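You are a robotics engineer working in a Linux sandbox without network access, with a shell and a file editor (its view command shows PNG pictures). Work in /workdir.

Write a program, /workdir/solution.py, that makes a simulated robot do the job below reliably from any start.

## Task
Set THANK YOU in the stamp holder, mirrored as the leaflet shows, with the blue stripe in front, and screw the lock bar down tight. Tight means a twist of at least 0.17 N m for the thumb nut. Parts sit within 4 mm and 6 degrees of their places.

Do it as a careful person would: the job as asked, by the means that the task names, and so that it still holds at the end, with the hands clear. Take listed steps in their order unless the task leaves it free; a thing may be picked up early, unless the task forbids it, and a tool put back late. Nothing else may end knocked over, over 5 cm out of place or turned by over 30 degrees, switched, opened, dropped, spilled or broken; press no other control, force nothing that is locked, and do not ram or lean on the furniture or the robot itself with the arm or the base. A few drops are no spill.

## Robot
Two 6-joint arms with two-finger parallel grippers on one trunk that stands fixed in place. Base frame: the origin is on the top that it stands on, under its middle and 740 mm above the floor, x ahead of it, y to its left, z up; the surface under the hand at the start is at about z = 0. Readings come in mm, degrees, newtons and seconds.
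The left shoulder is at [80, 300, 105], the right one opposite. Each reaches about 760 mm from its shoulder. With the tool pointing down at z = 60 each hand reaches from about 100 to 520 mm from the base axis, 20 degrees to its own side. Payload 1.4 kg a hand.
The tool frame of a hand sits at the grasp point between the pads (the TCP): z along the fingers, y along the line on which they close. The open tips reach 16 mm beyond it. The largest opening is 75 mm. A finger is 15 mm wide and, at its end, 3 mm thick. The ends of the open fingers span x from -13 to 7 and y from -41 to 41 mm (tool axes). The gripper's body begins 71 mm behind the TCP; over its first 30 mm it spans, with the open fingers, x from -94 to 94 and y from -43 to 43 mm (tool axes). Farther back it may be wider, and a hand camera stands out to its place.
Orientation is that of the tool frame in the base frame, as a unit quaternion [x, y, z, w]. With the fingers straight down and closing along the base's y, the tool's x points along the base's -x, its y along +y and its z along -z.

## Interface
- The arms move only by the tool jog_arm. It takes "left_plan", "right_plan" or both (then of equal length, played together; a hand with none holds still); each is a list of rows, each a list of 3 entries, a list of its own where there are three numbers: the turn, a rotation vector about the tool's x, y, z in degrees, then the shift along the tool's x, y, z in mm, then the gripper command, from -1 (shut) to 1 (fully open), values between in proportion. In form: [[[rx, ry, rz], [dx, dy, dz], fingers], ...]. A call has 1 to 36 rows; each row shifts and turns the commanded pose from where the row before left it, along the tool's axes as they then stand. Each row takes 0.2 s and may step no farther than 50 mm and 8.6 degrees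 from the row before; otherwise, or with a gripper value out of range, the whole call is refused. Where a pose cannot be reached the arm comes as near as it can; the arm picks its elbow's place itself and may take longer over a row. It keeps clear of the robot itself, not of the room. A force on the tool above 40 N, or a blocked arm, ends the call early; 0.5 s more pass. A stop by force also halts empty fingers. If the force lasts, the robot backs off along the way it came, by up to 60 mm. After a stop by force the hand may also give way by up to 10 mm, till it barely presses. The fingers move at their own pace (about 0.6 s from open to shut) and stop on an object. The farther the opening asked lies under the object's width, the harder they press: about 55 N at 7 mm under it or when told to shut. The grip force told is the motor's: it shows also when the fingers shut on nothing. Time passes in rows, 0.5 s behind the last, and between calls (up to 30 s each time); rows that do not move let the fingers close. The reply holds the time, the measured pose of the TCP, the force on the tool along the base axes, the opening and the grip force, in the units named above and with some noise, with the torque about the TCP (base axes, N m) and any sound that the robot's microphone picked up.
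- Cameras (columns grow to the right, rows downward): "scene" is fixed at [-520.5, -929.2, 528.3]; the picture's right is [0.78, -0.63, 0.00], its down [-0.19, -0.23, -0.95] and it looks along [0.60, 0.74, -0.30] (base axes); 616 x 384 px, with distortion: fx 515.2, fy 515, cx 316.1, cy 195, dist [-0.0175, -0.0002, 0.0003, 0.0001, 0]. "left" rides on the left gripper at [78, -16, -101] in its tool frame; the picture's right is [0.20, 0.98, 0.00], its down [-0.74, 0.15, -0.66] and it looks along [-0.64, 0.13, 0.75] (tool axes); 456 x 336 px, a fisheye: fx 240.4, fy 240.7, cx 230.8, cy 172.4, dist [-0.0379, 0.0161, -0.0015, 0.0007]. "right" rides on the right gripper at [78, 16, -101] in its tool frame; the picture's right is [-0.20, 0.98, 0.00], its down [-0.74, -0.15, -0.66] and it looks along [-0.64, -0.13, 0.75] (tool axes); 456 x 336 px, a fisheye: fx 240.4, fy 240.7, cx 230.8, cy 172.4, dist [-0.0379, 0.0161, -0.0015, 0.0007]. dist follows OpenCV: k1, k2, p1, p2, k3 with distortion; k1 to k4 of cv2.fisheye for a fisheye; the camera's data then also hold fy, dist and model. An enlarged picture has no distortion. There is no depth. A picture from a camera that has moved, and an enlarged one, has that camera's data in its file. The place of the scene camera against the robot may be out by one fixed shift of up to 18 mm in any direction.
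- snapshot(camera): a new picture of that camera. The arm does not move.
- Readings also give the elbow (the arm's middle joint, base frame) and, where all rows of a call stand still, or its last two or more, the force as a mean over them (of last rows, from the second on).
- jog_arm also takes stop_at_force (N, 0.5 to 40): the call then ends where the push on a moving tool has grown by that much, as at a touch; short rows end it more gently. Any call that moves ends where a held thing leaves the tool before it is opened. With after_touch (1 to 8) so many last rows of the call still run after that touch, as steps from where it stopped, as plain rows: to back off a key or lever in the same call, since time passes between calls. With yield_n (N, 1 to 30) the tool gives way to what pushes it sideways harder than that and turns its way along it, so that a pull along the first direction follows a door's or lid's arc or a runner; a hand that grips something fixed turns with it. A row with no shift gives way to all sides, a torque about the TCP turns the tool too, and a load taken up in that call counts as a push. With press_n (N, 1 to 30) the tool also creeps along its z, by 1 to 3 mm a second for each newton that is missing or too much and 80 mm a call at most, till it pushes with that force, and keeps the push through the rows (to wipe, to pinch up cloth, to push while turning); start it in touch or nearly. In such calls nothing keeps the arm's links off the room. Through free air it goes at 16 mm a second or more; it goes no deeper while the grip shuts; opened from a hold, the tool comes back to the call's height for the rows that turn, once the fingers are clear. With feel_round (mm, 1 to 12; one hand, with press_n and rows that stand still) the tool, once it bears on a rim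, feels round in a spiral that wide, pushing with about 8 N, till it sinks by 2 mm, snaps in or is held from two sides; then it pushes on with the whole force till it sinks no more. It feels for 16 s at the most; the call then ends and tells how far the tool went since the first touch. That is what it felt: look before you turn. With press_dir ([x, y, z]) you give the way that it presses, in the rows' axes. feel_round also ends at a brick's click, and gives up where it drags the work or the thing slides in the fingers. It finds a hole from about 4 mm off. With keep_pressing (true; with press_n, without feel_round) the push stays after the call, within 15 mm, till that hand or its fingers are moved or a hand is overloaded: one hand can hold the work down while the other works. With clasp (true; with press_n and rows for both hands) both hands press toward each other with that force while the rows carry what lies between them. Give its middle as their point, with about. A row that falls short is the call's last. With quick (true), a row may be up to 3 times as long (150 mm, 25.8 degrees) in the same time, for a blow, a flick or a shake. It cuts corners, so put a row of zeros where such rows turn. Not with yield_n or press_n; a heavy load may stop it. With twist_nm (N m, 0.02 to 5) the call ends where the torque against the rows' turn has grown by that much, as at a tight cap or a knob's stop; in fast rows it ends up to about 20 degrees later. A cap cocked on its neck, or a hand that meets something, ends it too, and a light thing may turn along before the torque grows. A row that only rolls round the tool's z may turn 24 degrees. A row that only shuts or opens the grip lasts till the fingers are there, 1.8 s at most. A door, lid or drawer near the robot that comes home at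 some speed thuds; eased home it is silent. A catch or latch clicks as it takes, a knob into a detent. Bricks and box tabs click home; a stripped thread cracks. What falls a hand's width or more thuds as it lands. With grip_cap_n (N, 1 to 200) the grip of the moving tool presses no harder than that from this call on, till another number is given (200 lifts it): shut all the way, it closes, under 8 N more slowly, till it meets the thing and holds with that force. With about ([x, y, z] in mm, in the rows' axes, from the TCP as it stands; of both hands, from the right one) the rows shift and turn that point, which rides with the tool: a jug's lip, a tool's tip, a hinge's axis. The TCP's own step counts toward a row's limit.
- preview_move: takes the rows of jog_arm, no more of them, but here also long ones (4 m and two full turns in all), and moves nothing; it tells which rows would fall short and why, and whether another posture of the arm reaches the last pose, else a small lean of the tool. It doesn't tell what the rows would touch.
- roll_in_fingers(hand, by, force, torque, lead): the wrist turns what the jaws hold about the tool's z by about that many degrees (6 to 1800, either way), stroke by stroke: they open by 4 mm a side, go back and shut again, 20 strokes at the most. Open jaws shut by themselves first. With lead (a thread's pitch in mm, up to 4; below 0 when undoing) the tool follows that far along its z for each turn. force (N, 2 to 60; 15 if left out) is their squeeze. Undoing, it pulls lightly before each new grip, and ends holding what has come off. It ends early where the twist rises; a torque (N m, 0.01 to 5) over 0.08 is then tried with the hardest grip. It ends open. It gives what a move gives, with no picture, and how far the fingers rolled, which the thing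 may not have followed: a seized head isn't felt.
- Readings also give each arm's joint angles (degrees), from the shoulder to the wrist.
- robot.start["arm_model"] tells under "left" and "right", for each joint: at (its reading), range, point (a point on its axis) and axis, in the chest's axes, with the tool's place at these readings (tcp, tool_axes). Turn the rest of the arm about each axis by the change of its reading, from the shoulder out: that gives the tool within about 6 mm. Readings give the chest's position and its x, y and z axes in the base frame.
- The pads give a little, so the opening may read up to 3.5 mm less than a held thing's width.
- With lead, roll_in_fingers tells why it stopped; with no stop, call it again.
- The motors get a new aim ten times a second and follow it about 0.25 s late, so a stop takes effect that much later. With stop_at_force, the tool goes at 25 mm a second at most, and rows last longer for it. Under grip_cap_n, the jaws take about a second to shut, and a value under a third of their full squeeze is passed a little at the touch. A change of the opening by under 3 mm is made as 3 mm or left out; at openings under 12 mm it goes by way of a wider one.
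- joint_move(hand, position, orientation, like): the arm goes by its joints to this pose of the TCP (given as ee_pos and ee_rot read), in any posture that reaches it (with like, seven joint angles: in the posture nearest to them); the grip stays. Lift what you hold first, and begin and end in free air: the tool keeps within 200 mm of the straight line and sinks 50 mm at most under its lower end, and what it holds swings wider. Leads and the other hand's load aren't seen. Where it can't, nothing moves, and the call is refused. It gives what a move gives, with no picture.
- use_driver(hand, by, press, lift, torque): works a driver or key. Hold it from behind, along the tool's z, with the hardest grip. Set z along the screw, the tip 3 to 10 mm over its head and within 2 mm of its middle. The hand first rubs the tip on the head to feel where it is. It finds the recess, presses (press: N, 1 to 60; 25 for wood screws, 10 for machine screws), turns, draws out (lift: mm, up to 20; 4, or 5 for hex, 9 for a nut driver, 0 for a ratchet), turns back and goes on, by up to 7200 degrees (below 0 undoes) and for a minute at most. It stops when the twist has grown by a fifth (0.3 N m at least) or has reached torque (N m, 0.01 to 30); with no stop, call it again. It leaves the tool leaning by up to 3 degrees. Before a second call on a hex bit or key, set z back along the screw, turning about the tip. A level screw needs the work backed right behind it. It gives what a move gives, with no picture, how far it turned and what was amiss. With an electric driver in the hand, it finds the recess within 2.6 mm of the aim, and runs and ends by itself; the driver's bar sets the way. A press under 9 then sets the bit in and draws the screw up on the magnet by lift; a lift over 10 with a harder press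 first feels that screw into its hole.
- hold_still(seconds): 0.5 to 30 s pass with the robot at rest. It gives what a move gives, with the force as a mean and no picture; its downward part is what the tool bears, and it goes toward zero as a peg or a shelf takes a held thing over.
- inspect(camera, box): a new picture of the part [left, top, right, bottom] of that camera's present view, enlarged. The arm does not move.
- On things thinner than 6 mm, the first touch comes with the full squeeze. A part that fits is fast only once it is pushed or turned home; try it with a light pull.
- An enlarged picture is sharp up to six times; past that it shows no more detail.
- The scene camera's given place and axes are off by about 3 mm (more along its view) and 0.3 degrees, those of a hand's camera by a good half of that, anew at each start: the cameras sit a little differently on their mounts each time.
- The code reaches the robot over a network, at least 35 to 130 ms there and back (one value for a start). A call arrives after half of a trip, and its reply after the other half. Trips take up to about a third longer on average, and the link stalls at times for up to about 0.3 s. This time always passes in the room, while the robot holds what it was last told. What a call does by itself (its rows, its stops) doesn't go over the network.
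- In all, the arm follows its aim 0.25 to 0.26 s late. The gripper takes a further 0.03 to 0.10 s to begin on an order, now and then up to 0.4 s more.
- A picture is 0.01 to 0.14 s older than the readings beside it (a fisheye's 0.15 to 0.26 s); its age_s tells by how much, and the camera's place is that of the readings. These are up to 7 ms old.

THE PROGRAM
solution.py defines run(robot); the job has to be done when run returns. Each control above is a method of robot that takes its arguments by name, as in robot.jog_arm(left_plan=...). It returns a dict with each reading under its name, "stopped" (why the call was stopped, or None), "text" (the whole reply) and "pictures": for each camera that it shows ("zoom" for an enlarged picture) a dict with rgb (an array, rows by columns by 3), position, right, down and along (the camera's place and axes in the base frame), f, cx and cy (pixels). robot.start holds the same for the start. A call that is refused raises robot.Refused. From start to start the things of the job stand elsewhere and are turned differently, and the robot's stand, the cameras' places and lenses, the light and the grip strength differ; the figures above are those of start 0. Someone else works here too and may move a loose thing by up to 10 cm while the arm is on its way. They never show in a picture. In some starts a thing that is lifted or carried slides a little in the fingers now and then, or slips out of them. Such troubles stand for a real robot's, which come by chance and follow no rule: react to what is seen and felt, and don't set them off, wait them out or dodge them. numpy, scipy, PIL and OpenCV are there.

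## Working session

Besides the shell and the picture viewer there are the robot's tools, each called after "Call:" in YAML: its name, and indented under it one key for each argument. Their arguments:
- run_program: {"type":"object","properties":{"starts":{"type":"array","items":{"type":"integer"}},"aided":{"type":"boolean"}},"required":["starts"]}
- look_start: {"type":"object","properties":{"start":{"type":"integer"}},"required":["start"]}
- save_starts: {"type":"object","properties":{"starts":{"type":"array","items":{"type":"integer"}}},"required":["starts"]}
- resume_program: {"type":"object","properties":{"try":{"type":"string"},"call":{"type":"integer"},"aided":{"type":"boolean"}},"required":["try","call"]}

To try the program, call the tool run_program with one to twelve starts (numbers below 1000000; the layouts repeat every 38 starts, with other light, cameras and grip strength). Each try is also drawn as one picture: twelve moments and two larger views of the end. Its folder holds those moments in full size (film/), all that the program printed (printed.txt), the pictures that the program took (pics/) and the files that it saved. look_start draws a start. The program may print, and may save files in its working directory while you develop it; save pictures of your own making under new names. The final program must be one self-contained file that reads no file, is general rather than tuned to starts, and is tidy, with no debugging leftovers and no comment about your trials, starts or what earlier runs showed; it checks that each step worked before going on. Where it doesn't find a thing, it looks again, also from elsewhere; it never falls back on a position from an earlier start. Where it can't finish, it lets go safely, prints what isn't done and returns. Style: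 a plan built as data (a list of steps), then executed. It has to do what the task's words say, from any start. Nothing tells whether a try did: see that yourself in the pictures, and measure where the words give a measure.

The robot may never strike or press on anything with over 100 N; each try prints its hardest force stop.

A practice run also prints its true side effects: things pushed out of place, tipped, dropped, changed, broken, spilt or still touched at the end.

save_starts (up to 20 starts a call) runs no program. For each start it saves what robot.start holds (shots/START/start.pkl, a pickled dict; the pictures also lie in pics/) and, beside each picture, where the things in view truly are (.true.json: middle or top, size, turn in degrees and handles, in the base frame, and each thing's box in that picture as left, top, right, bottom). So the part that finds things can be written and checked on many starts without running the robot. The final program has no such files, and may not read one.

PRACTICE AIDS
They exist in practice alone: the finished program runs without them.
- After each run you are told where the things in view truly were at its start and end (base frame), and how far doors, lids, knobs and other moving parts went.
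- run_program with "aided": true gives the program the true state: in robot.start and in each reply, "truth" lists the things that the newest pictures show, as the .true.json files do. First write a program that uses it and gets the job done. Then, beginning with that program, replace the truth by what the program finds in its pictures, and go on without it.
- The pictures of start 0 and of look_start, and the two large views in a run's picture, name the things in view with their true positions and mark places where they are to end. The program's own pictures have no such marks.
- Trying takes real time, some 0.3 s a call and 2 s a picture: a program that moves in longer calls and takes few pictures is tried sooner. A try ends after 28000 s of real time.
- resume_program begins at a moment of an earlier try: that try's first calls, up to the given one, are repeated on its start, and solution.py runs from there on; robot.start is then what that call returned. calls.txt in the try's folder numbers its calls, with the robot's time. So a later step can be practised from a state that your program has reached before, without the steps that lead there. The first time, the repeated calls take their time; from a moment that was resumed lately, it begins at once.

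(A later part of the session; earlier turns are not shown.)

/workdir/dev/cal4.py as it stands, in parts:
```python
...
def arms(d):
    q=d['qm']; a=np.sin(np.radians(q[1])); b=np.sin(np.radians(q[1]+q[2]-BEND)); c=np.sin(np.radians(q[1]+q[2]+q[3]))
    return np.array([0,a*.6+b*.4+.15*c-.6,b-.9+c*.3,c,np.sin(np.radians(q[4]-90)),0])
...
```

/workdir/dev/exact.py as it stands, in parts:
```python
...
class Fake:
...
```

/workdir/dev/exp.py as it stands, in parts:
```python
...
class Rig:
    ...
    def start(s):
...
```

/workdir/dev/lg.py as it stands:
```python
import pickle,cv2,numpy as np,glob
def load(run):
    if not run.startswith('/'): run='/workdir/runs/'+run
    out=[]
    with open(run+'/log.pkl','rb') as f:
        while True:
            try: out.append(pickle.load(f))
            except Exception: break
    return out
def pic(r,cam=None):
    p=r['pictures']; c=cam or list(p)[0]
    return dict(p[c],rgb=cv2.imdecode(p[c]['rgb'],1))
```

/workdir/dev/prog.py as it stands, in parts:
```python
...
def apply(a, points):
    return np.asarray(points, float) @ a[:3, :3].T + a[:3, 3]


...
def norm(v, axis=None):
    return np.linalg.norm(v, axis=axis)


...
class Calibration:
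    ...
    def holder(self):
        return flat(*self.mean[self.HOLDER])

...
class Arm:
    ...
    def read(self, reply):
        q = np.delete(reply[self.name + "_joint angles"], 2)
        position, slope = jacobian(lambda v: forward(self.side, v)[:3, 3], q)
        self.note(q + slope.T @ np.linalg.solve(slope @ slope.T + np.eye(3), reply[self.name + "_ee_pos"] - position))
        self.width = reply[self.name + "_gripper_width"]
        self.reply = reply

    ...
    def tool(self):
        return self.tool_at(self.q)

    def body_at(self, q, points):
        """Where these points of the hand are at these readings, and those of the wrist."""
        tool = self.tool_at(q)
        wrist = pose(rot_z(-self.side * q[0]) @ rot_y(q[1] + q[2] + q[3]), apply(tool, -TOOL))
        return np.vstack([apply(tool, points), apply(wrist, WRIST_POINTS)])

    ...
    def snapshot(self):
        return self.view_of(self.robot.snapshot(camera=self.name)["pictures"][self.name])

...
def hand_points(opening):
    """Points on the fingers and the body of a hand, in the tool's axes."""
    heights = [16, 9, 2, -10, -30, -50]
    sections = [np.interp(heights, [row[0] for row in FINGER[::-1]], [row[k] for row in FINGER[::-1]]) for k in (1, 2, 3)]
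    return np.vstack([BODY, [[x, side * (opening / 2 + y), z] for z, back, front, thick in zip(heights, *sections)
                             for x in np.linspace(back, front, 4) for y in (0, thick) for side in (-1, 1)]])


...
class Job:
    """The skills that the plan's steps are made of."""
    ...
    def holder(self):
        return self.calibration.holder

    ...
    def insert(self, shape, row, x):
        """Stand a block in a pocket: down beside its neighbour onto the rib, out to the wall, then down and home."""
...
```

```bash
cd /workdir && F='^ *[0-9]+ +[0-9]+ +(holder|load|at|slid|twist|part|took|blocks|stroke|measure) '; echo == 43; awk '/DROPPED heart/{f=1} f' runs/044_start43/out.txt | grep -v -E "$F" | cut -c1-170 | head -70
```

```text
== 43
DROPPED heart TRUE heart[-27 2 52 y0 t45] heart[41 -22 29 y0 t0]
set the left heart: it slipped out
 958 1578 RECOVER
 960 1580 SEARCH heart [332.5  36.8]
 988 1620 RETRIEVE heart [332.5  36.8]
1033 1683  STRAY block none fit 0.36 TRUE heart[-27 2 52 y0 t45] heart[41 -22 29 y0 t0]
1033 1683  retrieved TRUE heart[-27 2 52 y0 t45] heart[41 -22 29 y0 t0]
1054 1731   find_holder left 0.65 0.75 s2.6 [ 0.3  0.4  0.6  0.2 -0.6 -1.6] (348 15 -89)
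1066 1747   find_holder left 0.58 0.78 s2.5 [ 0.1  0.6  0.6 -2.5 -1.5  1.8] (348 15 -89)
1074 1755   find_holder left 0.56 0.79 s2.2 [ 0.1  0.4  0.6 -2.2 -0.9  0.8] (348 15 -89)
1099 1781   fallen fallen block 33 (284 -138 116) 0.53 1.00 z-3.6
1105 1789   find_holder right 0.63 0.81 s3.0 [-0.1 -0.3 -0.3  0.2 -1.6 -0.6] (348 14 -90)
1116 1803   find_holder right 0.57 0.73 s1.7 [-0.1 -0.3  0.3  0.3  2.2  0.2] (348 15 -90)
1123 1810   find_holder right 0.48 0.83 s2.3 [ 0.1 -0.3  0.4  2.3  0.6  2. ] (348 14 -90)
1132 1816   fallen fallen block 20 (430 -374 -90) 0.52 0.77 z-0.4
1135 1823 RETRIEVE heart [347.6  14.4]
1178 1877  STRAY block none fit 0.41 TRUE heart[-27 2 52 y0 t45] heart[41 -22 29 y0 t0]
1178 1877  retrieved TRUE heart[-27 2 52 y0 t45] heart[41 -22 29 y0 t0]
set the left heart: it is nowhere to be seen
1178 1877 RECOVER
1204 1934   find_holder left 0.61 0.72 s1.5 [ 0.2  0.2  0.4 -1.5 -1.   0.2] (348 14 -90)
1209 1934   fallen fallen block 24 (597 2 -98) 0.43 1.00 z0.2
1212 1942   find_holder left 0.55 0.79 s1.7 [ 0.1  0.3  0.4 -1.1 -0.8  0.4] (348 14 -90)
1234 1969   fallen fallen block 24 (425 -528 -89) 0.44 0.83 z0.6
1234 1969   fallen fallen block 20 (323 -505 -0) 0.48 1.00 z1.4
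1255 1992   find_holder right 0.66 0.63 s2.4 [ 0.2 -0.1  0.5 -0.4  0.7 -2. ] (348 14 -90)
1262 1999   find_holder right 0.47 0.81 s2.7 [-0.1 -0.2  0.3  3.1  1.7  2.2] (348 14 -90)
1272 2006   fallen fallen block 24 (427 -374 -89) 0.55 0.80 z-1.0
1283 2023 RETRIEVE heart [347.5  14.3]
1326 2077  STRAY block none fit 0.35 TRUE heart[-27 2 52 y0 t45] heart[41 -22 29 y0 t0]
1326 2077  retrieved TRUE heart[-27 2 52 y0 t45] heart[41 -22 29 y0 t0]
set the left heart: it is nowhere to be seen
1326 2077 RECOVER
1355 2138   find_holder left 0.57 0.56 s2.0 [-0.4 -0.1  0.1 -1.3 -1.  -0.4] (348 14 -90)
1361 2144   find_holder left 0.58 0.84 s1.8 [ 0.2  0.3  0.3 -1.7 -0.8  0.2] (348 14 -90)
1363 2144   fallen fallen block 20 (591 -6 -98) 0.44 1.00 z1.7
1365 2144   fallen fallen block 24 (-174 196 178) 0.48 1.00 z-0.7
1368 2152   find_holder left 0.59 0.81 s2.1 [ 0.   0.3  0.1 -2.  -0.6  1. ] (348 14 -90)
1380 2169   fallen fallen block 24 (257 -502 90) 0.36 0.91 z-0.1
1401 2187   find_holder right 0.62 0.73 s2.2 [ 0.4 -0.2  0.2  0.2 -1.5 -1.1] (348 14 -90)
1410 2201   find_holder right 0.73 0.42 s1.0 [ 0.1  0.1  0.5  6.4  0.9 -1.4] (348 14 -90)
1417 2206   find_holder right 0.55 0.86 s4.1 [-0.6 -0.4  0.3  2.  -0.1  2.3] (348 14 -90)
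1426 2214   find_holder right 0.49 0.85 s2.3 [ 0.2 -0.3  0.2  3.1  0.1  2.5] (348 14 -90)
1438 2229 move fallen block left turn 0 lean 0 sway 0 (-174 197 178) -> (160 25 0) effort 0.0 DETOUR
1440 2231   blocked 22 31
1441 2231   blocked 17 31
1442 2231   blocked 17 31
1443 2231   blocked 17 31
1444 2231   blocked 25 31
1445 2231   blocked 25 31
1446 2231   blocked 20 31
1447 2231   blocked 20 31
1448 2231   blocked 20 31
1449 2231   blocked 27 31
1450 2231   blocked 27 31
1450 2231 move fallen block right turn 180 lean 0 sway -14 (-174 197 178) -> (160 25 0) effort 1.4 DETOUR
1456 2236   blocked 19 31
1457 2236   blocked 19 31
1458 2236   blocked 21 31
1459 2236   blocked 29 31
1460 2236   blocked 29 31
1461 2236   blocked 29 31
1462 2236   blocked 23 31
1463 2236   blocked 23 31
1464 2236   blocked 24 31
1465 2236   blocked 29 31
1466 2236   blocked 29 31
1466 2236 move fallen block left turn 0 lean -10 sway 0 (-174 197 178) -> (160 25 0) effort 3.1 DETOUR
1471 2241   blocked 21 31
1472 2241   blocked 17 31
```

```bash
cd /workdir && F='^ *[0-9]+ +[0-9]+ +(holder|load|at|slid|twist|part|took|blocks|stroke|measure) '; echo == 53; awk '/DROPPED nut/{f=1} f' runs/044_start53/out.txt | grep -v -E "$F" | cut -c1-150 | head -30; echo == 44;  grep -v -E "$F" runs/044_start44/out.txt | grep -v ===== | cut -c1-150 | head -70
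```

```text
== 53
DROPPED nut TRUE 
put the right nut on: it slipped out
1240 2043 RECOVER
1242 2045 SEARCH nut [315.8  20.1]
1244 2045   fallen fallen nut 25 (45 -37 -103) 0.64 1.00 z2.6
1244 2045 move nut right turn 0 lean 0 sway 0 (221 -104 -0) -> (343 -61 -67) effort 0.0 last
1269 2087   rubbed tcp z 57.7 TRUE nut[70 -0 42 y-140 t0]
1274 2094 ===== put the left nut on
1274 2094 move fallen nut left turn 0 lean -10 sway 0 (46 -36 -103) -> (160 -25 0) effort 19.9 DETOUR
1281 2105   blocked 30 31
1281 2105 move fallen nut left turn 0 lean -10 sway 14 (46 -36 -103) -> (160 -25 0) effort 31.3 DETOUR
1283 2107   blocked 30 31
1283 2107 move fallen nut left turn 0 lean 0 sway 14 (46 -36 -103) -> (160 -25 0) effort 34.7 DETOUR
1285 2109   blocked 30 31
1285 2109 move fallen nut left turn 0 lean 40 sway 14 (46 -36 -103) -> (160 -25 -120) effort 39.6 DETOUR
1287 2111   blocked 30 31
1287 2111 move fallen nut left turn 0 lean 30 sway 14 (46 -36 -103) -> (160 -25 -120) effort 43.8 DETOUR
1289 2112   blocked 30 31
1289 2112 move fallen nut left turn 0 lean 20 sway 14 (46 -36 -103) -> (160 -25 -120) effort 47.5 DETOUR
1291 2114   blocked 30 31
1291 2114 move fallen nut left turn 0 lean -10 sway 0 (46 -36 -103) -> (160 -25 0) effort 57.3 DETOUR
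1293 2116   blocked 30 31
1293 2116 move fallen nut left turn 0 lean -10 sway 14 (46 -36 -103) -> (160 -25 0) effort 68.7 DETOUR
1295 2118   blocked 30 31
1295 2118 move fallen nut left turn 0 lean 0 sway 14 (46 -36 -103) -> (160 -25 0) effort 72.1 DETOUR
1297 2120   blocked 30 31
1297 2120 move fallen nut left turn 0 lean 40 sway 14 (46 -36 -103) -> (160 -25 -120) effort 77.0 DETOUR
1299 2121   blocked 30 31
1299 2121 move fallen nut left turn 0 lean 30 sway 14 (46 -36 -103) -> (160 -25 -120) effort 81.2 DETOUR
1301 2123   blocked 30 31
== 44
  39   49   find_holder left 0.58 1.00 s3.8 [-0.7  0.5  0.1 -3.6  0.5  3.9] (262 50 -88)
  48   55   find_holder left 0.63 1.00 s1.8 [ 0.2  0.5 -0.  -1.7  0.1  1. ] (262 50 -88)
  92   96   find_holder right 0.61 0.99 s1.0 [-0.3 -1.3 -0.8 -0.6  1.4 -6.2] (260 49 -88)
 146  162 move T left turn -90 lean 10 sway 0 (-4 -126 80) -> (310 -75 0) effort 0.3 DETOUR
 175  216  set down (310 -75 0) tilt 0
 175  216 move T left turn 0 lean 10 sway 0 (310 -75 0) -> (282 8 -89) effort 0.0 last
 201  261 move H left turn 0 lean 10 sway 0 (145 15 -124) -> (281 28 -89) effort 0.0 last
DROPPED H TRUE h[-43 24 40 y0 t0]
set H: it slipped out
 224  292 RECOVER
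 226  294 SEARCH H [283.2  90.7]
 256  336 RETRIEVE H [283.2  90.7]
 300  391  STRAY block [-42.8  23.7  41.4] t3 fit 0.66 TRUE h[-43 24 40 y0 t0]
 300  391  pinch left [  0.    0.    1.4  42.8  23.5 -49.4] w 25
 324  457  set down (360 125 30) tilt 0
 324  457 SEARCH H [360. 125.]
 326  457  retrieved TRUE 
 326  457 move H left turn 0 lean 10 sway 0 (359 125 28) -> (281 28 -89) effort 0.0 last
 355  506 move A right turn 180 lean 10 sway 0 (298 -121 -64) -> (281 48 -89) effort 0.0 last
 390  568 move N left turn 90 lean 10 sway 0 (48 125 81) -> (335 100 180) effort 0.3 DETOUR
 417  623  set down (335 100 180) tilt 0
 417  623 move N left turn 0 lean 10 sway 0 (335 101 0) -> (280 68 -89) effort 0.2 last
 445  672 move K left turn -90 lean -10 sway 0 (123 186 50) -> (335 100 0) effort 1.8 DETOUR
 467  707  set down (335 100 0) tilt 0
 467  707 move K left turn 0 lean 10 sway 0 (335 100 0) -> (280 88 -89) effort 0.2 last
 497  757 move Y left turn 180 lean 10 sway 0 (131 67 124) -> (185 -25 0) effort 0.0 DETOUR
 523  798  set down (185 -25 0) tilt 0
 523  798 move Y left turn 0 lean 10 sway 0 (185 -25 -0) -> (238 32 -89) effort 0.0 last
DROPPED Y TRUE 
set Y: it slipped out
 544  833 RECOVER
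 546  836 SEARCH Y [245.5  28. ]
 548  836   fallen fallen block 20 (122 11 -45) 0.59 1.00 z3.2
 548  836 move fallen block right turn 0 lean -34 sway 0 (123 12 -45) -> (185 -75 90) effort 1.8 last
 556  853   fallen fallen block 20 (123 11 -44) 0.57 1.00 z5.6
 575  889  set down (185 -75 90) tilt 74
 575  889 SEARCH Y [185. -75.]
 577  889 move Y left turn 180 lean 10 sway 0 (187 -86 91) -> (185 -25 0) effort 0.0 DETOUR
 603  945  set down (185 -25 0) tilt 0
 603  945 move Y left turn 0 lean 10 sway 0 (185 -25 0) -> (238 32 -89) effort 0.0 last
 631  996 move O left turn 0 lean -10 sway 0 (94 -47 -20) -> (237 52 -89) effort 2.9 last
 661 1045 move U left turn 0 lean 10 sway 0 (207 173 -158) -> (237 72 -89) effort 0.3 last
 689 1093 move heart left turn 0 lean -10 sway 0 (384 153 -153) -> (238 7 -89) effort 2.1 last
DROPPED heart TRUE heart[56 -1 38 y31 t15]
set the right heart: it slipped out
 714 1129 RECOVER
 716 1131 SEARCH heart [245.9  -7.8]
 748 1184 RETRIEVE heart [245.9  -7.8]
 794 1245  STRAY block [55.8 -2.2 39.2] t158 fit 0.69 TRUE heart[56 -1 38 y31 t15]
 794 1245  pinch right [  -0.    -0.  -118.7  -57.2   -1.4  -62.2] w 21
 816 1310  set down (310 -75 0) tilt 0
 816 1310 SEARCH heart [310. -75.]
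 818 1310  retrieved TRUE 
 818 1310 move heart left turn 0 lean 10 sway 0 (307 -86 -2) -> (238 7 -89) effort 0.0 last
 860 1390 move heart left turn 0 lean 10 sway 0 (198 340 75) -> (236 87 -89) effort 0.0 last
 898 1450 move bar left turn 0 lean 0 sway 0 (371 25 -102) -> (259 49 -89) effort 0.1 last
 920 1488   rubbed tcp z 59.4 TRUE bar[0 -1 43 y0 t0]
 931 1508  bar down True TRUE bar[0 0 24 y0 t0]
 931 1508 move nut left turn 0 lean -10 sway 0 (23 -78 -30) -> (260 -21 -114) effort 1.4 last
DROPPED nut TRUE 
put the right nut on: it slipped out
 955 1542 RECOVER
 957 1544 SEARCH nut [264.7 -34.7]
 970 1564   fallen fallen nut 13 (237 -226 -2) 0.64 1.00 z-0.0
 972 1564   fallen fallen nut 13 (237 -226 -0) 0.65 1.00 z-0.3
 972 1564 move nut right turn 180 lean 0 sway 0 (317 -193 90) -> (260 -21 -89) effort 0.2 last
 994 1607   rubbed tcp z 56.8 TRUE 
 999 1613 move fallen nut right turn 0 lean -34 sway 0 (237 -226 60) -> (385 -200 0) effort 1.9 last
1023 1654  set down (385 -200 0) tilt 74
1023 1654 SEARCH nut [ 385. -200.]
```

```bash
cd /workdir && for s in 49 53 52 56; do echo "== $s"; grep -B7 "did not reach" runs/044_start$s/out.txt | cut -c1-150 | head -9; done; for s in 58 46 52 54 79; do echo "== $s"; grep -B4 "is taken" runs/044_start$s/out.txt | cut -c1-150 | head -5; done
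```

```text
== 49
 268  381   fallen fallen block 24 (183 -26 -140) 0.45 1.00 z-1.0
 269  384   slid [ 0.1  0.3 -0.7 -0.1  0.2 -0.7]
 270  384   measure 0.46 1.00 s1.1 [-0.4 -1.1  0.1 -0.6 -0.2  0.1]
 273  392  took w19.0 [ 0.2 -0.1 -0.1  0.4  0.1 -1.1]
 275  394   load 0.62 0.68 s0.0 [-0.3 -1.   0.3  0.8  0.1  1. ] [-0.  -0.3  0.   0.1  0.1  0.7]
 280  402   load 0.67 0.68 s0.0 [-0.2 -0.7 -0.   0.7 -0.   0.3] [-0.  -0.4  0.   0.3  0.1  0.8]
 284  412   at [192.5 -15.9  30.4]
set T: it did not reach the table
== 53
 296  434   fallen fallen block 20 (235 -1 -106) 0.63 1.00 z-1.6
 297  437   slid [ 0.1  0.3 -0.3  1.  -0.  -0.8]
 298  437   measure 0.61 1.00 s1.8 [-1.3 -0.9 -0.3  0.7 -0.7  0.8]
 301  445  took w23.0 [-0.1  0.1 -0.2 -0.7 -0.  -1.1]
 303  448   load 0.65 0.63 s0.0 [-0.5 -0.7  0.2 -0.5 -0.3  0.6] [-0.  -0.2 -0.  -0.3 -0.3  0.6]
 310  458   load 0.73 0.63 s0.0 [-0.3 -0.5  0.2 -0.2  0.  -0.1] [-0.  -0.4 -0.  -0.4 -0.3  0.6]
 314  467   at [231.2   3.7  34.5]
set T: it did not reach the table
== 52
 360  541   fallen fallen block 20 (385 -225 120) 0.63 1.00 z-1.4
 361  543   slid [-0.5  0.6  0.3  0.4 -0.2 -3.8]
 362  543   measure 0.61 1.00 s0.9 [-0.8 -0.5  0.2 -1.  -0.1  0.2]
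 367  559  took w22.9 [ 0.1 -0.  -0.  -1.1  0.  -0.9]
 369  562   load 0.70 0.64 s0.0 [ 0.2 -0.4  0.4  0.6  0.3  0.1] [ 0.  -0.1  0.   0.2  0.3 -0.1]
 374  572   load 0.70 0.64 s0.0 [ 0.2 -0.3  0.3  0.3  0.   0. ] [ 0.  -0.2  0.1  0.3  0.4 -0.1]
 379  582   at [ 417.6 -270.1   31.8]
set A: it did not reach the table
== 56
 777  934  blocks T 40.8 t[41 22 29 y0 t0] H 20.2 h[20 22 29 y180 t0]
 778  934  STRAY block [ 40.4 -11.9  34.7] t130 fit 0.91 TRUE a[42 -13 31 y0 t76]
 778  934  pinch left [ -0.5 -29.1 -80.9 -36.5 -15.2 -44.5] w 35
 786  969   holder 0.65 0.94 s3.1 [-0.3  0.2 -0.1  0.1 -3.5 -0.6] 
 790  983   slid [-0.1  0.3 -0.1  1.4  0.7  1.2]
 796  990   load 0.31 0.75 s0.0 [  9.3   5.6  -2.3  -0.  -14.   10.5] [ 10.    1.5  -1.6   0.6 -13.8  10.9]
 799  999   at [210.6  -2.4  12.1]
set A: it did not reach the table
== 58
 414  638   measure 0.66 1.00 s0.8 [ 0.3 -1.3 -0.4 -0.   0.8 -0.6]
 417  646  took w19.0 [-0.3  0.1  0.1 -0.2 -0.1  0.7]
 419  649   load 0.68 0.46 s0.0 [-0.3 -3.1 -0.3  0.6  0.8  0.7] [-0.  -0.1 -0.  -0.4  0.8  0.3]
 425  658   load 0.66 0.47 s0.0 [ 0.6 -2.7 -0.1  1.  -0.1  1.9] [-0.  -0.2 -0.  -0.4  0.8  0.4]
set A: its place on the table is taken
== 46
 579  985   measure 0.59 1.00 s2.8 [ 0.3  0.1  0.2  0.6 -0.8  3.7]
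 582  993  took w23.0 [ 0.   0.3  0.1 -0.3  0.  -0.3]
 584  996   load 0.65 0.50 s0.0 [ 0.  -3.7  0.3  1.2 -0.2  2.9] [ 0.  -0.   0.   0.  -0.   1.2]
 588 1004   load 0.66 0.51 s0.0 [-0.3 -3.8  0.4  1.2 -0.2  1.2] [ 0.  -0.1  0.1  0.1 -0.   1.6]
set K: its place on the table is taken
== 52
 577  930   measure 0.59 1.00 s1.0 [-0.9  0.6 -0.  -0.6 -0.5 -0.6]
 580  939  took w18.9 [-0.  -0.1 -0.1  0.4 -0.  -0.3]
 582  942   load 0.54 0.55 s0.0 [-0.1  0.5  0.4 -1.1  0.4 -1.3] [ 0.   0.1  0.  -0.4  0.3 -0.4]
 588  953   load 0.61 0.55 s0.0 [ 0.1  0.4  0.4 -0.6  0.  -0.8] [ 0.   0.2  0.  -0.6  0.3 -0.7]
set Y: its place on the table is taken
== 54
 375  569   measure 0.61 1.00 s2.5 [ 1.6 -0.7  0.2  0.2 -0.1  2.8]
 378  578  took w19.0 [ 0.2  0.5  0.1 -0.7  0.  -0.5]
 380  580   load 0.69 0.47 s0.0 [-0.1 -3.3  0.2  0.9  0.7  2.5] [ 0.  -0.1  0.  -0.3  0.9  1. ]
 385  588   load 0.72 0.47 s0.0 [-0.1 -3.3  0.3  1.2 -0.2  1.4] [ 0.  -0.2  0.  -0.3  0.8  1.4]
set A: its place on the table is taken
== 79
1201 1931   measure 0.65 1.00 s0.9 [-0.  -0.4 -0.2  0.3  0.1  1.4]
1204 1938  took w23.8 [-0.5  0.   0.  -0.4 -0.1 -1.4]
1206 1941   load 0.67 0.77 s0.0 [-0.1 -0.2 -0.1  0.9  0.5  0.2] [-0.   0.1 -0.   0.7  0.5 -0. ]
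1210 1948   load 0.67 0.77 s0.0 [ 0.  -0.5 -0.1  0.2 -0.   0.1] [-0.   0.  -0.   0.7  0.5 -0. ]
put the left nut on: its place on the table is taken
```

```bash
cd /workdir && awk '/DROPPED nut/{f=1} f' runs/044_start44/out.txt | cut -c1-150 | grep -v -E "twist|  at " | head -40; cat dev/pics.py; python - <<'EOF'
import sys; sys.path.insert(0,'/workdir/dev')
from exact import *
R=Fake('044_start44',None); last=None
for i,(n,k,r,s) in enumerate(R.L):
    for t in r.get('truth') or []:
        if t['name']=='letter e block':
            c=(tuple(np.round(t['centre'])),round(t['yaw']),round(t['tilt']))
            if c!=last: print(i,n,c); last=c
EOF
```

```text
DROPPED nut TRUE 
put the right nut on: it slipped out
 955 1542 RECOVER
 957 1544 SEARCH nut [264.7 -34.7]
 970 1564   fallen fallen nut 13 (237 -226 -2) 0.64 1.00 z-0.0
 972 1564   fallen fallen nut 13 (237 -226 -0) 0.65 1.00 z-0.3
 972 1564 move nut right turn 180 lean 0 sway 0 (317 -193 90) -> (260 -21 -89) effort 0.2 last
 977 1573   slid [-0.   0.  -0.2 -0.3 -0.3 -0.1]
 978 1573   measure 0.70 1.00 s0.9 [-0.1 -0.3 -0.   0.8  0.1  1.8]
 981 1581  took w23.8 [ 0.1 -0.1  0.1  1.1  0.  -0.3]
 984 1585   load 0.73 0.83 s0.0 [ 0.1  0.3 -0.  -1.  -0.8  1. ] [ 0.  -0.  -0.  -1.  -0.7  0.8]
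 990 1596   load 0.63 0.83 s0.0 [-0.2  0.1 -0.   0.2 -0.3  0.5] [ 0.  -0.   0.  -1.  -0.7  0.9]
 991 1596   holder 0.46 0.42 s0.9 [-0.6 -0.  -0.2 -0.1 -0.   0.1] 
 992 1596   part Stud 0.71 1.00 s0.8 [-0.  -0.  -0.   2.1 -0.3  3.1] True TRUE 
 994 1607   rubbed tcp z 56.8 TRUE 
 996 1610   load 0.73 0.83 s0.0 [-0.2 -0.2  0.   0.8 -0.3  1.2] [ 0.   0.  -0.  -0.9 -0.8  1. ]
 999 1613   part Nut 0.71 1.00 s0.8 [-0.   0.  -0.   0.4 -0.1  1.4] True TRUE 
 999 1613 ===== put the left nut on
 999 1613 move fallen nut right turn 0 lean -34 sway 0 (237 -226 60) -> (385 -200 0) effort 1.9 last
1005 1620   measure 0.54 1.00 s0.9 [-0.9 -0.5 -0.   0.4 -0.7  0.7]
1006 1622   slid [-0.2 -0.1  0.2  0.9  0.2 -0.9]
1007 1622   measure 0.55 1.00 s1.4 [-0.9 -0.2 -0.  -0.4  0.   1.6]
1010 1631  took w23.8 [-0.2 -0.1 -0.1  0.3 -0.  -0.7]
1012 1633   load 0.62 0.85 s0.0 [ 0.2 -0.1  0.  -0.5  1.1  2. ] [-0.  -0.1 -0.  -0.4  0.8  0.6]
1018 1642   load 0.55 0.86 s0.0 [-0.2 -0.2  0.   0.   0.1  0.8] [-0.  -0.1 -0.  -0.4  0.9  0.7]
1023 1654  set down (385 -200 0) tilt 74
1023 1654 SEARCH nut [ 385. -200.]
1025 1654   fallen fallen nut 25 (381 -198 1) 0.58 1.00 z0.7
1025 1654 move fallen nut right turn 0 lean 20 sway 0 (380 -198 1) -> (385 -200 120) effort 0.8 DETOUR
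1030 1660   fallen fallen nut 25 (382 -198 1) 0.60 1.00 z0.5
1031 1662   slid [ 0.1  0.1  0.1 -0.7 -0.2 -0.7]
1032 1662   measure 0.61 1.00 s2.1 [-0.1  0.6 -0.1 -2.   0.6  2. ]
1035 1670  took w23.4 [ 0.1 -0.1  0.   0.3  0.  -0.9]
1037 1673   load 0.58 0.89 s0.0 [-0.1  0.6  0.3 -0.2  1.   0.7] [-0.   0.2  0.   0.1  0.9  0.4]
1042 1682   load 0.59 0.88 s0.0 [-0.   0.5  0.1 -0.   0.1  0. ] [-0.   0.3  0.   0.1  0.9  0.5]
1047 1694  set down (385 -200 120) tilt 0
1047 1694 move fallen nut right turn 0 lean -34 sway 0 (386 -201 120) -> (385 -200 0) effort 1.8 last
1053 1702   fallen fallen nut 25 (386 -199 120) 0.62 1.00 z0.0
1054 1704   slid [-0.  -0.7 -0.1 -1.3 -1.1 -1.5]
1055 1704   measure 0.66 1.00 s1.0 [ 0.  -0.4  0.   0.1  0.5  1.5]
"""pics.py RUN COLS i j-k ... -> /tmp/a.png"""
import sys; sys.path.insert(0,'/workdir/dev')
from lg import *
L=load(sys.argv[1]); cols=int(sys.argv[2]); idx=[]
for a in sys.argv[3:]:
    idx+=list(range(int(a.split('-')[0]),int(a.split('-')[1])+1)) if '-' in a else [int(a)]
ims=[]
for i in idx:
    if i<len(L) and L[i][2].get('pictures'):
        im=pic(L[i][2])['rgb'][...,::-1]; c=np.zeros((456,456,3),np.uint8); im=im[:456,:456]; c[:im.shape[0],:im.shape[1]]=im
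        cv2.putText(c,str(i),(5,20),0,.7,(0,0,255),2); ims.append(c)
while len(ims)%cols: ims.append(ims[0]*0)
cv2.imwrite('/tmp/a.png',np.vstack([np.hstack(ims[i:i+cols]) for i in range(0,len(ims),cols)]))
168 jog_arm ((np.float64(225.0), np.float64(-245.0), np.float64(17.0)), -87, 0)
952 jog_arm ((np.float64(212.0), np.float64(-251.0), np.float64(17.0)), -54, 0)
```

```bash
cd /workdir && cat > /tmp/t.py <<'EOF'
import sys; sys.path.insert(0,'/workdir/dev')
from exact import *
import prog as P
np.set_printoptions(precision=1,suppress=True,linewidth=200)
for run,i in (('044_start49',284),('044_start53',314),('044_start52',379)):
    R=Fake(run,None)
    print(run,[l.strip()[:110] for l in open('/workdir/runs/'+run+'/out.txt') if ' move ' in l and i-30<int(l.split()[0])<i])
    for k in range(i-3,i+1):
        n,a,r,s=R.L[k]
        h=[x for x in ('left','right') if x+'_plan' in a]
        if h: h=h[0]; print(k,n,len(a[h+'_plan']),r[h+'_ee_pos'],r[h+'_force'],r[h+'_joint angles'],r['text'].split('\n')[0][:100])
    k=max(k for k in range(i) if R.L[k][3]); st=R.L[k][3]; j=P.Job(R); j.calibration.mean=st['mean'].copy(); j.calibration.moved=lambda *a:None
    arm=j.arms[h=='right']; arm.read(R.L[i][2]); pts=arm.body_at(arm.q,P.hand_points(23)); low=pts[np.argsort(pts[:,2])[:14]]
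    print('tool',arm.tool[:3,3],'z',arm.tool[:3,2].round(2),'x',arm.tool[:3,0].round(2)); print('body low',P.apply(arm.tool,P.BODY)[np.argsort(P.apply(arm.tool,P.BODY)[:,2])[[0,3,6]]].tolist().__class__, P.apply(arm.tool,P.BODY)[np.argsort(P.apply(arm.tool,P.BODY)[:,2])[[0,3,6]]].ravel())
    print('loose',[(n,p[:2,3].round()) for n,p in st['loose'] if P.norm(p[:2,3]-arm.tool[:2,3])<190],'holder',j.holder[:2,3])
EOF
python /tmp/t.py; grep -n "WRIST_POINTS" -A3 dev/parts/10_geometry.py | head
```

```text
044_start49 ['258  360 move fallen block right turn 180 lean 34 sway 0 (183 -27 -140) -> (185 -25 120) effort 1.8 last']
282 jog_arm 9 [204.1, -42.5, 45.7] [0.7, -0.9, 2.3] [33.2, 3.5, 0.0, 135.3, 36.0, 52.3, 94.0] clock: 405.2
283 jog_arm 1 [204.1, -42.3, 45.9] [0.6, -0.8, 1.4] [33.3, 3.5, 0.0, 135.3, 36.0, 52.3, 94.0] clock: 405.9
284 jog_arm 25 [204.3, -34.7, 39.7] [0.5, -1.6, 6.6] [33.7, 5.6, 0.0, 136.5, 31.0, 50.1, 94.0] clock: 411.5
tool [203.3 -37.4  41.8] z [-0.3  0.6 -0.8] x [-0.4  0.6  0.7]
body low <class 'list'> [ 221.6 -162.5   30.6  262.3 -139.1   33.   303.  -115.7   35.3]
loose [('heart', array([196., 109.])), ('O', array([ 178., -114.])), ('Y', array([ 256., -123.])), ('N', array([233., -18.])), ('nut', array([141., -14.]))] holder [337.9  -2.2]
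044_start53 ['289  424 move fallen block right turn 180 lean 34 sway 0 (235 -1 -107) -> (235 0 -30) effort 1.8 last']
312 jog_arm 9 [212.8, 18.5, 58.8] [0.9, -2.0, 0.8] [86.0, 34.3, 0.0, 91.5, 70.7, 127.1, -58.4] clock: 460.3
313 jog_arm 27 [212.5, 20.6, 56.2] [0.0, 0.1, 7.6] [86.1, 34.4, 0.0, 91.8, 69.7, 127.2, -59.1] clock: 466.3
314 jog_arm 1 [210.6, 21.3, 57.4] [0.9, 0.1, 0.7] [86.5, 34.3, 0.0, 91.7, 70.0, 127.2, -59.2] clock: 467.1
tool [213.5  13.6  48.8] z [ 0.6 -0.3 -0.8] x [ 0.7 -0.4  0.6]
body low <class 'list'> [132.4 111.1  44.3 110.   69.8  44.4  87.6  28.4  44.5]
loose [('H', array([191., 183.])), ('U', array([123.,  34.])), ('nut', array([ 221., -104.])), ('nut', array([187.,  66.]))] holder [345.5   9.7]
044_start52 ['355  531 move fallen block right turn 180 lean 34 sway 0 (386 -225 120) -> (410 -275 -60) effort 1.8 last']
376 jog_arm 9 [407.8, -250.4, 48.1] [0.4, -0.8, 0.8] [31.5, 20.0, 0.0, 114.9, 45.8, 129.5, -88.0] clock: 575.1
377 jog_arm 1 [407.8, -250.3, 48.2] [0.4, 0.6, 0.0] [31.5, 20.0, 0.0, 114.9, 45.8, 129.4, -88.0] clock: 575.9
378 jog_arm 23 [414.3, -248.4, 47.3] [-0.9, -1.3, 6.9] [31.7, 20.4, 0.0, 115.6, 42.2, 131.0, -87.0] clock: 581.1
379 jog_arm 1 [414.1, -248.1, 48.2] [-0.8, -0.9, 2.1] [31.8, 20.2, 0.0, 115.6, 42.2, 131.0, -87.0] clock: 581.8
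tool [ 406.2 -251.9   45.5] z [ 0.4 -0.5 -0.8] x [ 0.3 -0.7  0.7]
body low <class 'list'> [ 307.1 -173.4   35.1  347.7 -149.9   38.   388.3 -126.4   40.9]
loose [('E', array([ 218., -248.])), ('Y', array([ 382., -163.]))] holder [231.5   8.5]
165:WRIST_POINTS = np.array([rot_x(angle) @ (x, 0, 36) for x in (35, -10, -55, -95) for angle in range(0, 360, 60)])
166-PARKED = np.array([-80, 25, 55, 85, 90, 0.0])       # the joint angles of an arm that waits
167-
168-
```

```bash
cd /workdir && for d in runs/044_*; do awk -v d=${d##*_} '/move fallen.*last/{m=$5" "$6" "$8" "$10" "$17$18$19} m&&/  at \[/{sub(/.*at/,"");print d,m,$0;m=""} /is taken|NOT THERE|RECOVER/{m=""}' $d/out.txt; done | sed -E 's/ +/ /g' | sort -k4,5
```

```text
start38 block left 0 -34 (3601500) [360.9 151.3 14.8]
start38 nut left 0 -34 (160-1000) [ 159.9 -100.4 13.8]
start44 block right 0 -34 (185-7590) [185.7 -74.4 13.4]
start44 nut right 0 -34 (385-2000) [ 384. -200.3 8.4]
start44 nut right 0 -34 (385-2000) [ 385.4 -200. 12.4]
start46 block left 0 -34 (3351000) [335.9 101. 14.2]
start46 nut left 0 -34 (3351000) [335.9 100.9 11.9]
start49 block left 0 -34 (16050-150) [159.8 52.3 15.5]
start49 block left 0 -34 (3601250) [359.2 125.5 14. ]
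start49 block left 0 -34 (3601250) [359.9 125.8 13.2]
start49 nut right 0 -34 (335-1500) [ 336. -149.9 12.7]
start50 block left 0 -34 (3601750) [360.5 176.7 14.3]
start50 block left 0 -34 (3601750) [361.1 176.7 14.5]
start50 block left 0 -34 (3852000) [385.2 201.4 14. ]
start53 block left 0 -34 (3852750) [384.8 276.4 13.3]
start54 block left 0 -34 (385275-90) [383.8 275.2 14.2]
start54 block right 0 -34 (310-750) [311. -75. 14.9]
start54 nut left 0 -34 (410275-90) [408.6 275.8 8. ]
start54 nut left 0 -34 (4103250) [409.9 325.1 11. ]
start56 block left 0 -34 (3852000) [385.1 199.6 14. ]
start56 nut left 0 -34 (3852000) [384.7 201.2 11.7]
start58 block left 0 -34 (385200-90) [386.1 201.5 15. ]
start58 block left 0 -34 (3852250) [385.2 224.8 13.8]
start58 nut left 0 -34 (360-1500) [ 358.8 -151.9 13.1]
start58 nut right 0 -34 (360-1000) [ 360.4 -100.4 11.9]
start79 block left 0 -34 (385200-90) [384.7 201.6 15.7]
start79 block right 0 -34 (235030) [236.6 -1. 14.5]
start79 nut left 0 -34 (160-50-90) [160.5 -47.8 7.5]
start79 bar left 180 0 (185-50120) [184.8 -49.8 5.8]
start38 block left 180 34 (16075-120) [159.9 72.6 16.5]
start38 block right 180 34 (335-15090) [ 335.4 -149.7 14.9]
start43 block left 180 34 (18550-120) [185. 48.7 16.4]
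start43 block right 180 34 (160-25120) [158.5 -25.2 13.6]
start43 block right 180 34 (160-25120) [160.2 -25. 14.9]
start49 block right 180 34 (185-25120) [192.5 -15.9 30.4]
start52 block right 180 34 (2851500) [283.7 151.6 16.3]
start52 block right 180 34 (310-7590) [309.8 -75.3 14.3]
start52 block right 180 34 (385-300-60) [ 384.8 -299.9 13.1]
start52 block right 180 34 (410-275-60) [ 417.6 -270.1 31.8]
start53 block left 180 34 (335-1750) [ 334. -174.8 15.2]
start53 block right 180 34 (160-25120) [160.2 -23.2 14.3]
start53 block right 180 34 (2350-30) [231.2 3.7 34.5]
start54 block left 180 34 (385275-90) [383.8 275.5 15.2]
start56 block left 180 34 (210100-120) [211.2 98.9 15.1]
start56 block left 180 34 (235750) [193.7 -9.7 2.3]
start79 block left 180 34 (310-5030) [309.5 -50.3 15.1]
```

```bash
cd /workdir && cat > solution.py <<'EOF'
import numpy as np, cv2
def run(robot):
    p=robot.snapshot(camera='scene')['pictures']['scene']
    c=np.array(robot.start['right_ee_pos'])+(-30,50,20)-p['position']
    u,v=p['cx']+p['f']*(c@p['right'])/(c@p['along']),p['cy']+p['f']*(c@p['down'])/(c@p['along']); h=130*p['f']/(c@p['along'])
    z=robot.inspect(camera='scene',box=[int(u-h),int(v-h),int(u+h),int(v+h)])['pictures']['zoom']
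    cv2.imwrite('z.png',z['rgb'][...,::-1])
EOF
sed -n 378,382p runs/044_start52/calls.txt | cut -c1-100
```

```text
378 581.1 s jog_arm
379 581.8 s jog_arm
380 582.9 s hold_still
381 584.9 s jog_arm
382 585.7 s joint_move
```

Call:
resume_program:
  try: "044_start52"
  call: 379

```text
start 52: the program ran to its end; ended at 582 s after 2 calls; force stops 0; side effects: stamp block a is still touched; picture: runs/045_start52/film.png
truly, at the start (base frame, mm): stamp holder middle [236.0, 10.0, 21.0], turned -90.0 degrees; letter t block middle [267.0, -121.0, 17.0], turned -160.0 degrees; letter h block middle [126.0, 139.0, 17.0], turned -150.0 degrees; letter a block middle [290.0, -169.0, 17.0], turned 106.0 degrees; letter n block middle [278.0, 248.0, 17.0], turned 66.0 degrees; letter k block middle [235.0, 308.0, 17.0], turned -176.0 degrees; heart block middle [381.0, 227.0, 17.0], turned -96.0 degrees; letter y block middle [389.0, -161.0, 17.0], turned -135.0 degrees; letter o block middle [83.0, -77.0, 17.0], turned -123.0 degrees; heart block middle [172.0, -168.0, 17.0], turned -123.0 degrees; lock bar middle [355.0, -20.0, 6.0], turned -81.0 degrees; thumb nut middle [381.0, 108.0, 7.0], turned 144.0 degrees; thumb nut middle [206.0, -115.0, 7.0], turned 63.0 degrees; lantern post middle [335.0, -383.0, 80.0], turned 90.0 degrees; lantern post middle [335.0, -431.0, 80.0], turned 90.0 degrees; letter v block middle [225.0, 265.0, 17.0], turned -89.0 degrees
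truly, at the end (base frame, mm): stamp holder middle [237.0, 10.0, 21.0], turned -90.0 degrees; letter t block middle [262.0, -31.0, 29.0], turned -90.0 degrees; letter h block middle [261.0, -11.0, 29.0], turned 90.0 degrees; letter a block middle [420.0, -260.0, 37.0], turned 121.0 degrees; letter n block middle [278.0, 248.0, 17.0], turned 66.0 degrees; letter k block middle [235.0, 308.0, 17.0], turned -176.0 degrees; heart block middle [381.0, 227.0, 17.0], turned -96.0 degrees; letter y block middle [397.0, -160.0, 17.0], turned -137.0 degrees; letter o block middle [83.0, -77.0, 17.0], turned -123.0 degrees; heart block middle [172.0, -168.0, 17.0], turned -123.0 degrees; lock bar middle [355.0, -20.0, 6.0], turned -81.0 degrees; thumb nut middle [381.0, 108.0, 7.0], turned 144.0 degrees; thumb nut middle [206.0, -115.0, 7.0], turned 63.0 degrees; lantern post middle [335.0, -383.0, 80.0], turned 90.0 degrees; letter e block middle [225.0, -245.0, 17.0], turned -87.0 degrees; pink mailer back wall middle [103.0, 690.0, 2.0], turned to -0.0 degrees (shut 90.0, open 0.0)
truly, parts that move: pink mailer back wall turns from 90 (shut) to 0 (open) degrees: -0 at the start, -0 to -0 on the way, -0 at the end; pink mailer lid turns from 90 (shut) to 0 (open) degrees: -0 at the start, -0 to -0 on the way, -0 at the end; pink mailer right back ear turns from 90 (shut) to 0 (open) degrees: 0 at the start, 0 to 0 on the way, 0 at the end; pink mailer right lid wing turns from 90 (shut) to 0 (open) degrees: 0 at the start, 0 to 0 on the way, 0 at the end
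```

```bash
cd /workdir && python - <<'EOF'
import cv2,numpy as np,glob
z=cv2.imread('runs/045_start52/z.png'); fs=sorted(glob.glob('runs/045_start52/film/*')); print(fs[-3:])
ims=[cv2.resize(z,(600,600))]+[cv2.resize(i,(int(i.shape[1]*600/i.shape[0]),600)) for i in [cv2.imread(fs[-1])]]
cv2.imwrite('/tmp/a.png',np.hstack(ims))
EOF
```

```text
['runs/045_start52/film/09_403s.png', 'runs/045_start52/film/10_508s.png', 'runs/045_start52/film/11_582s.png']
```

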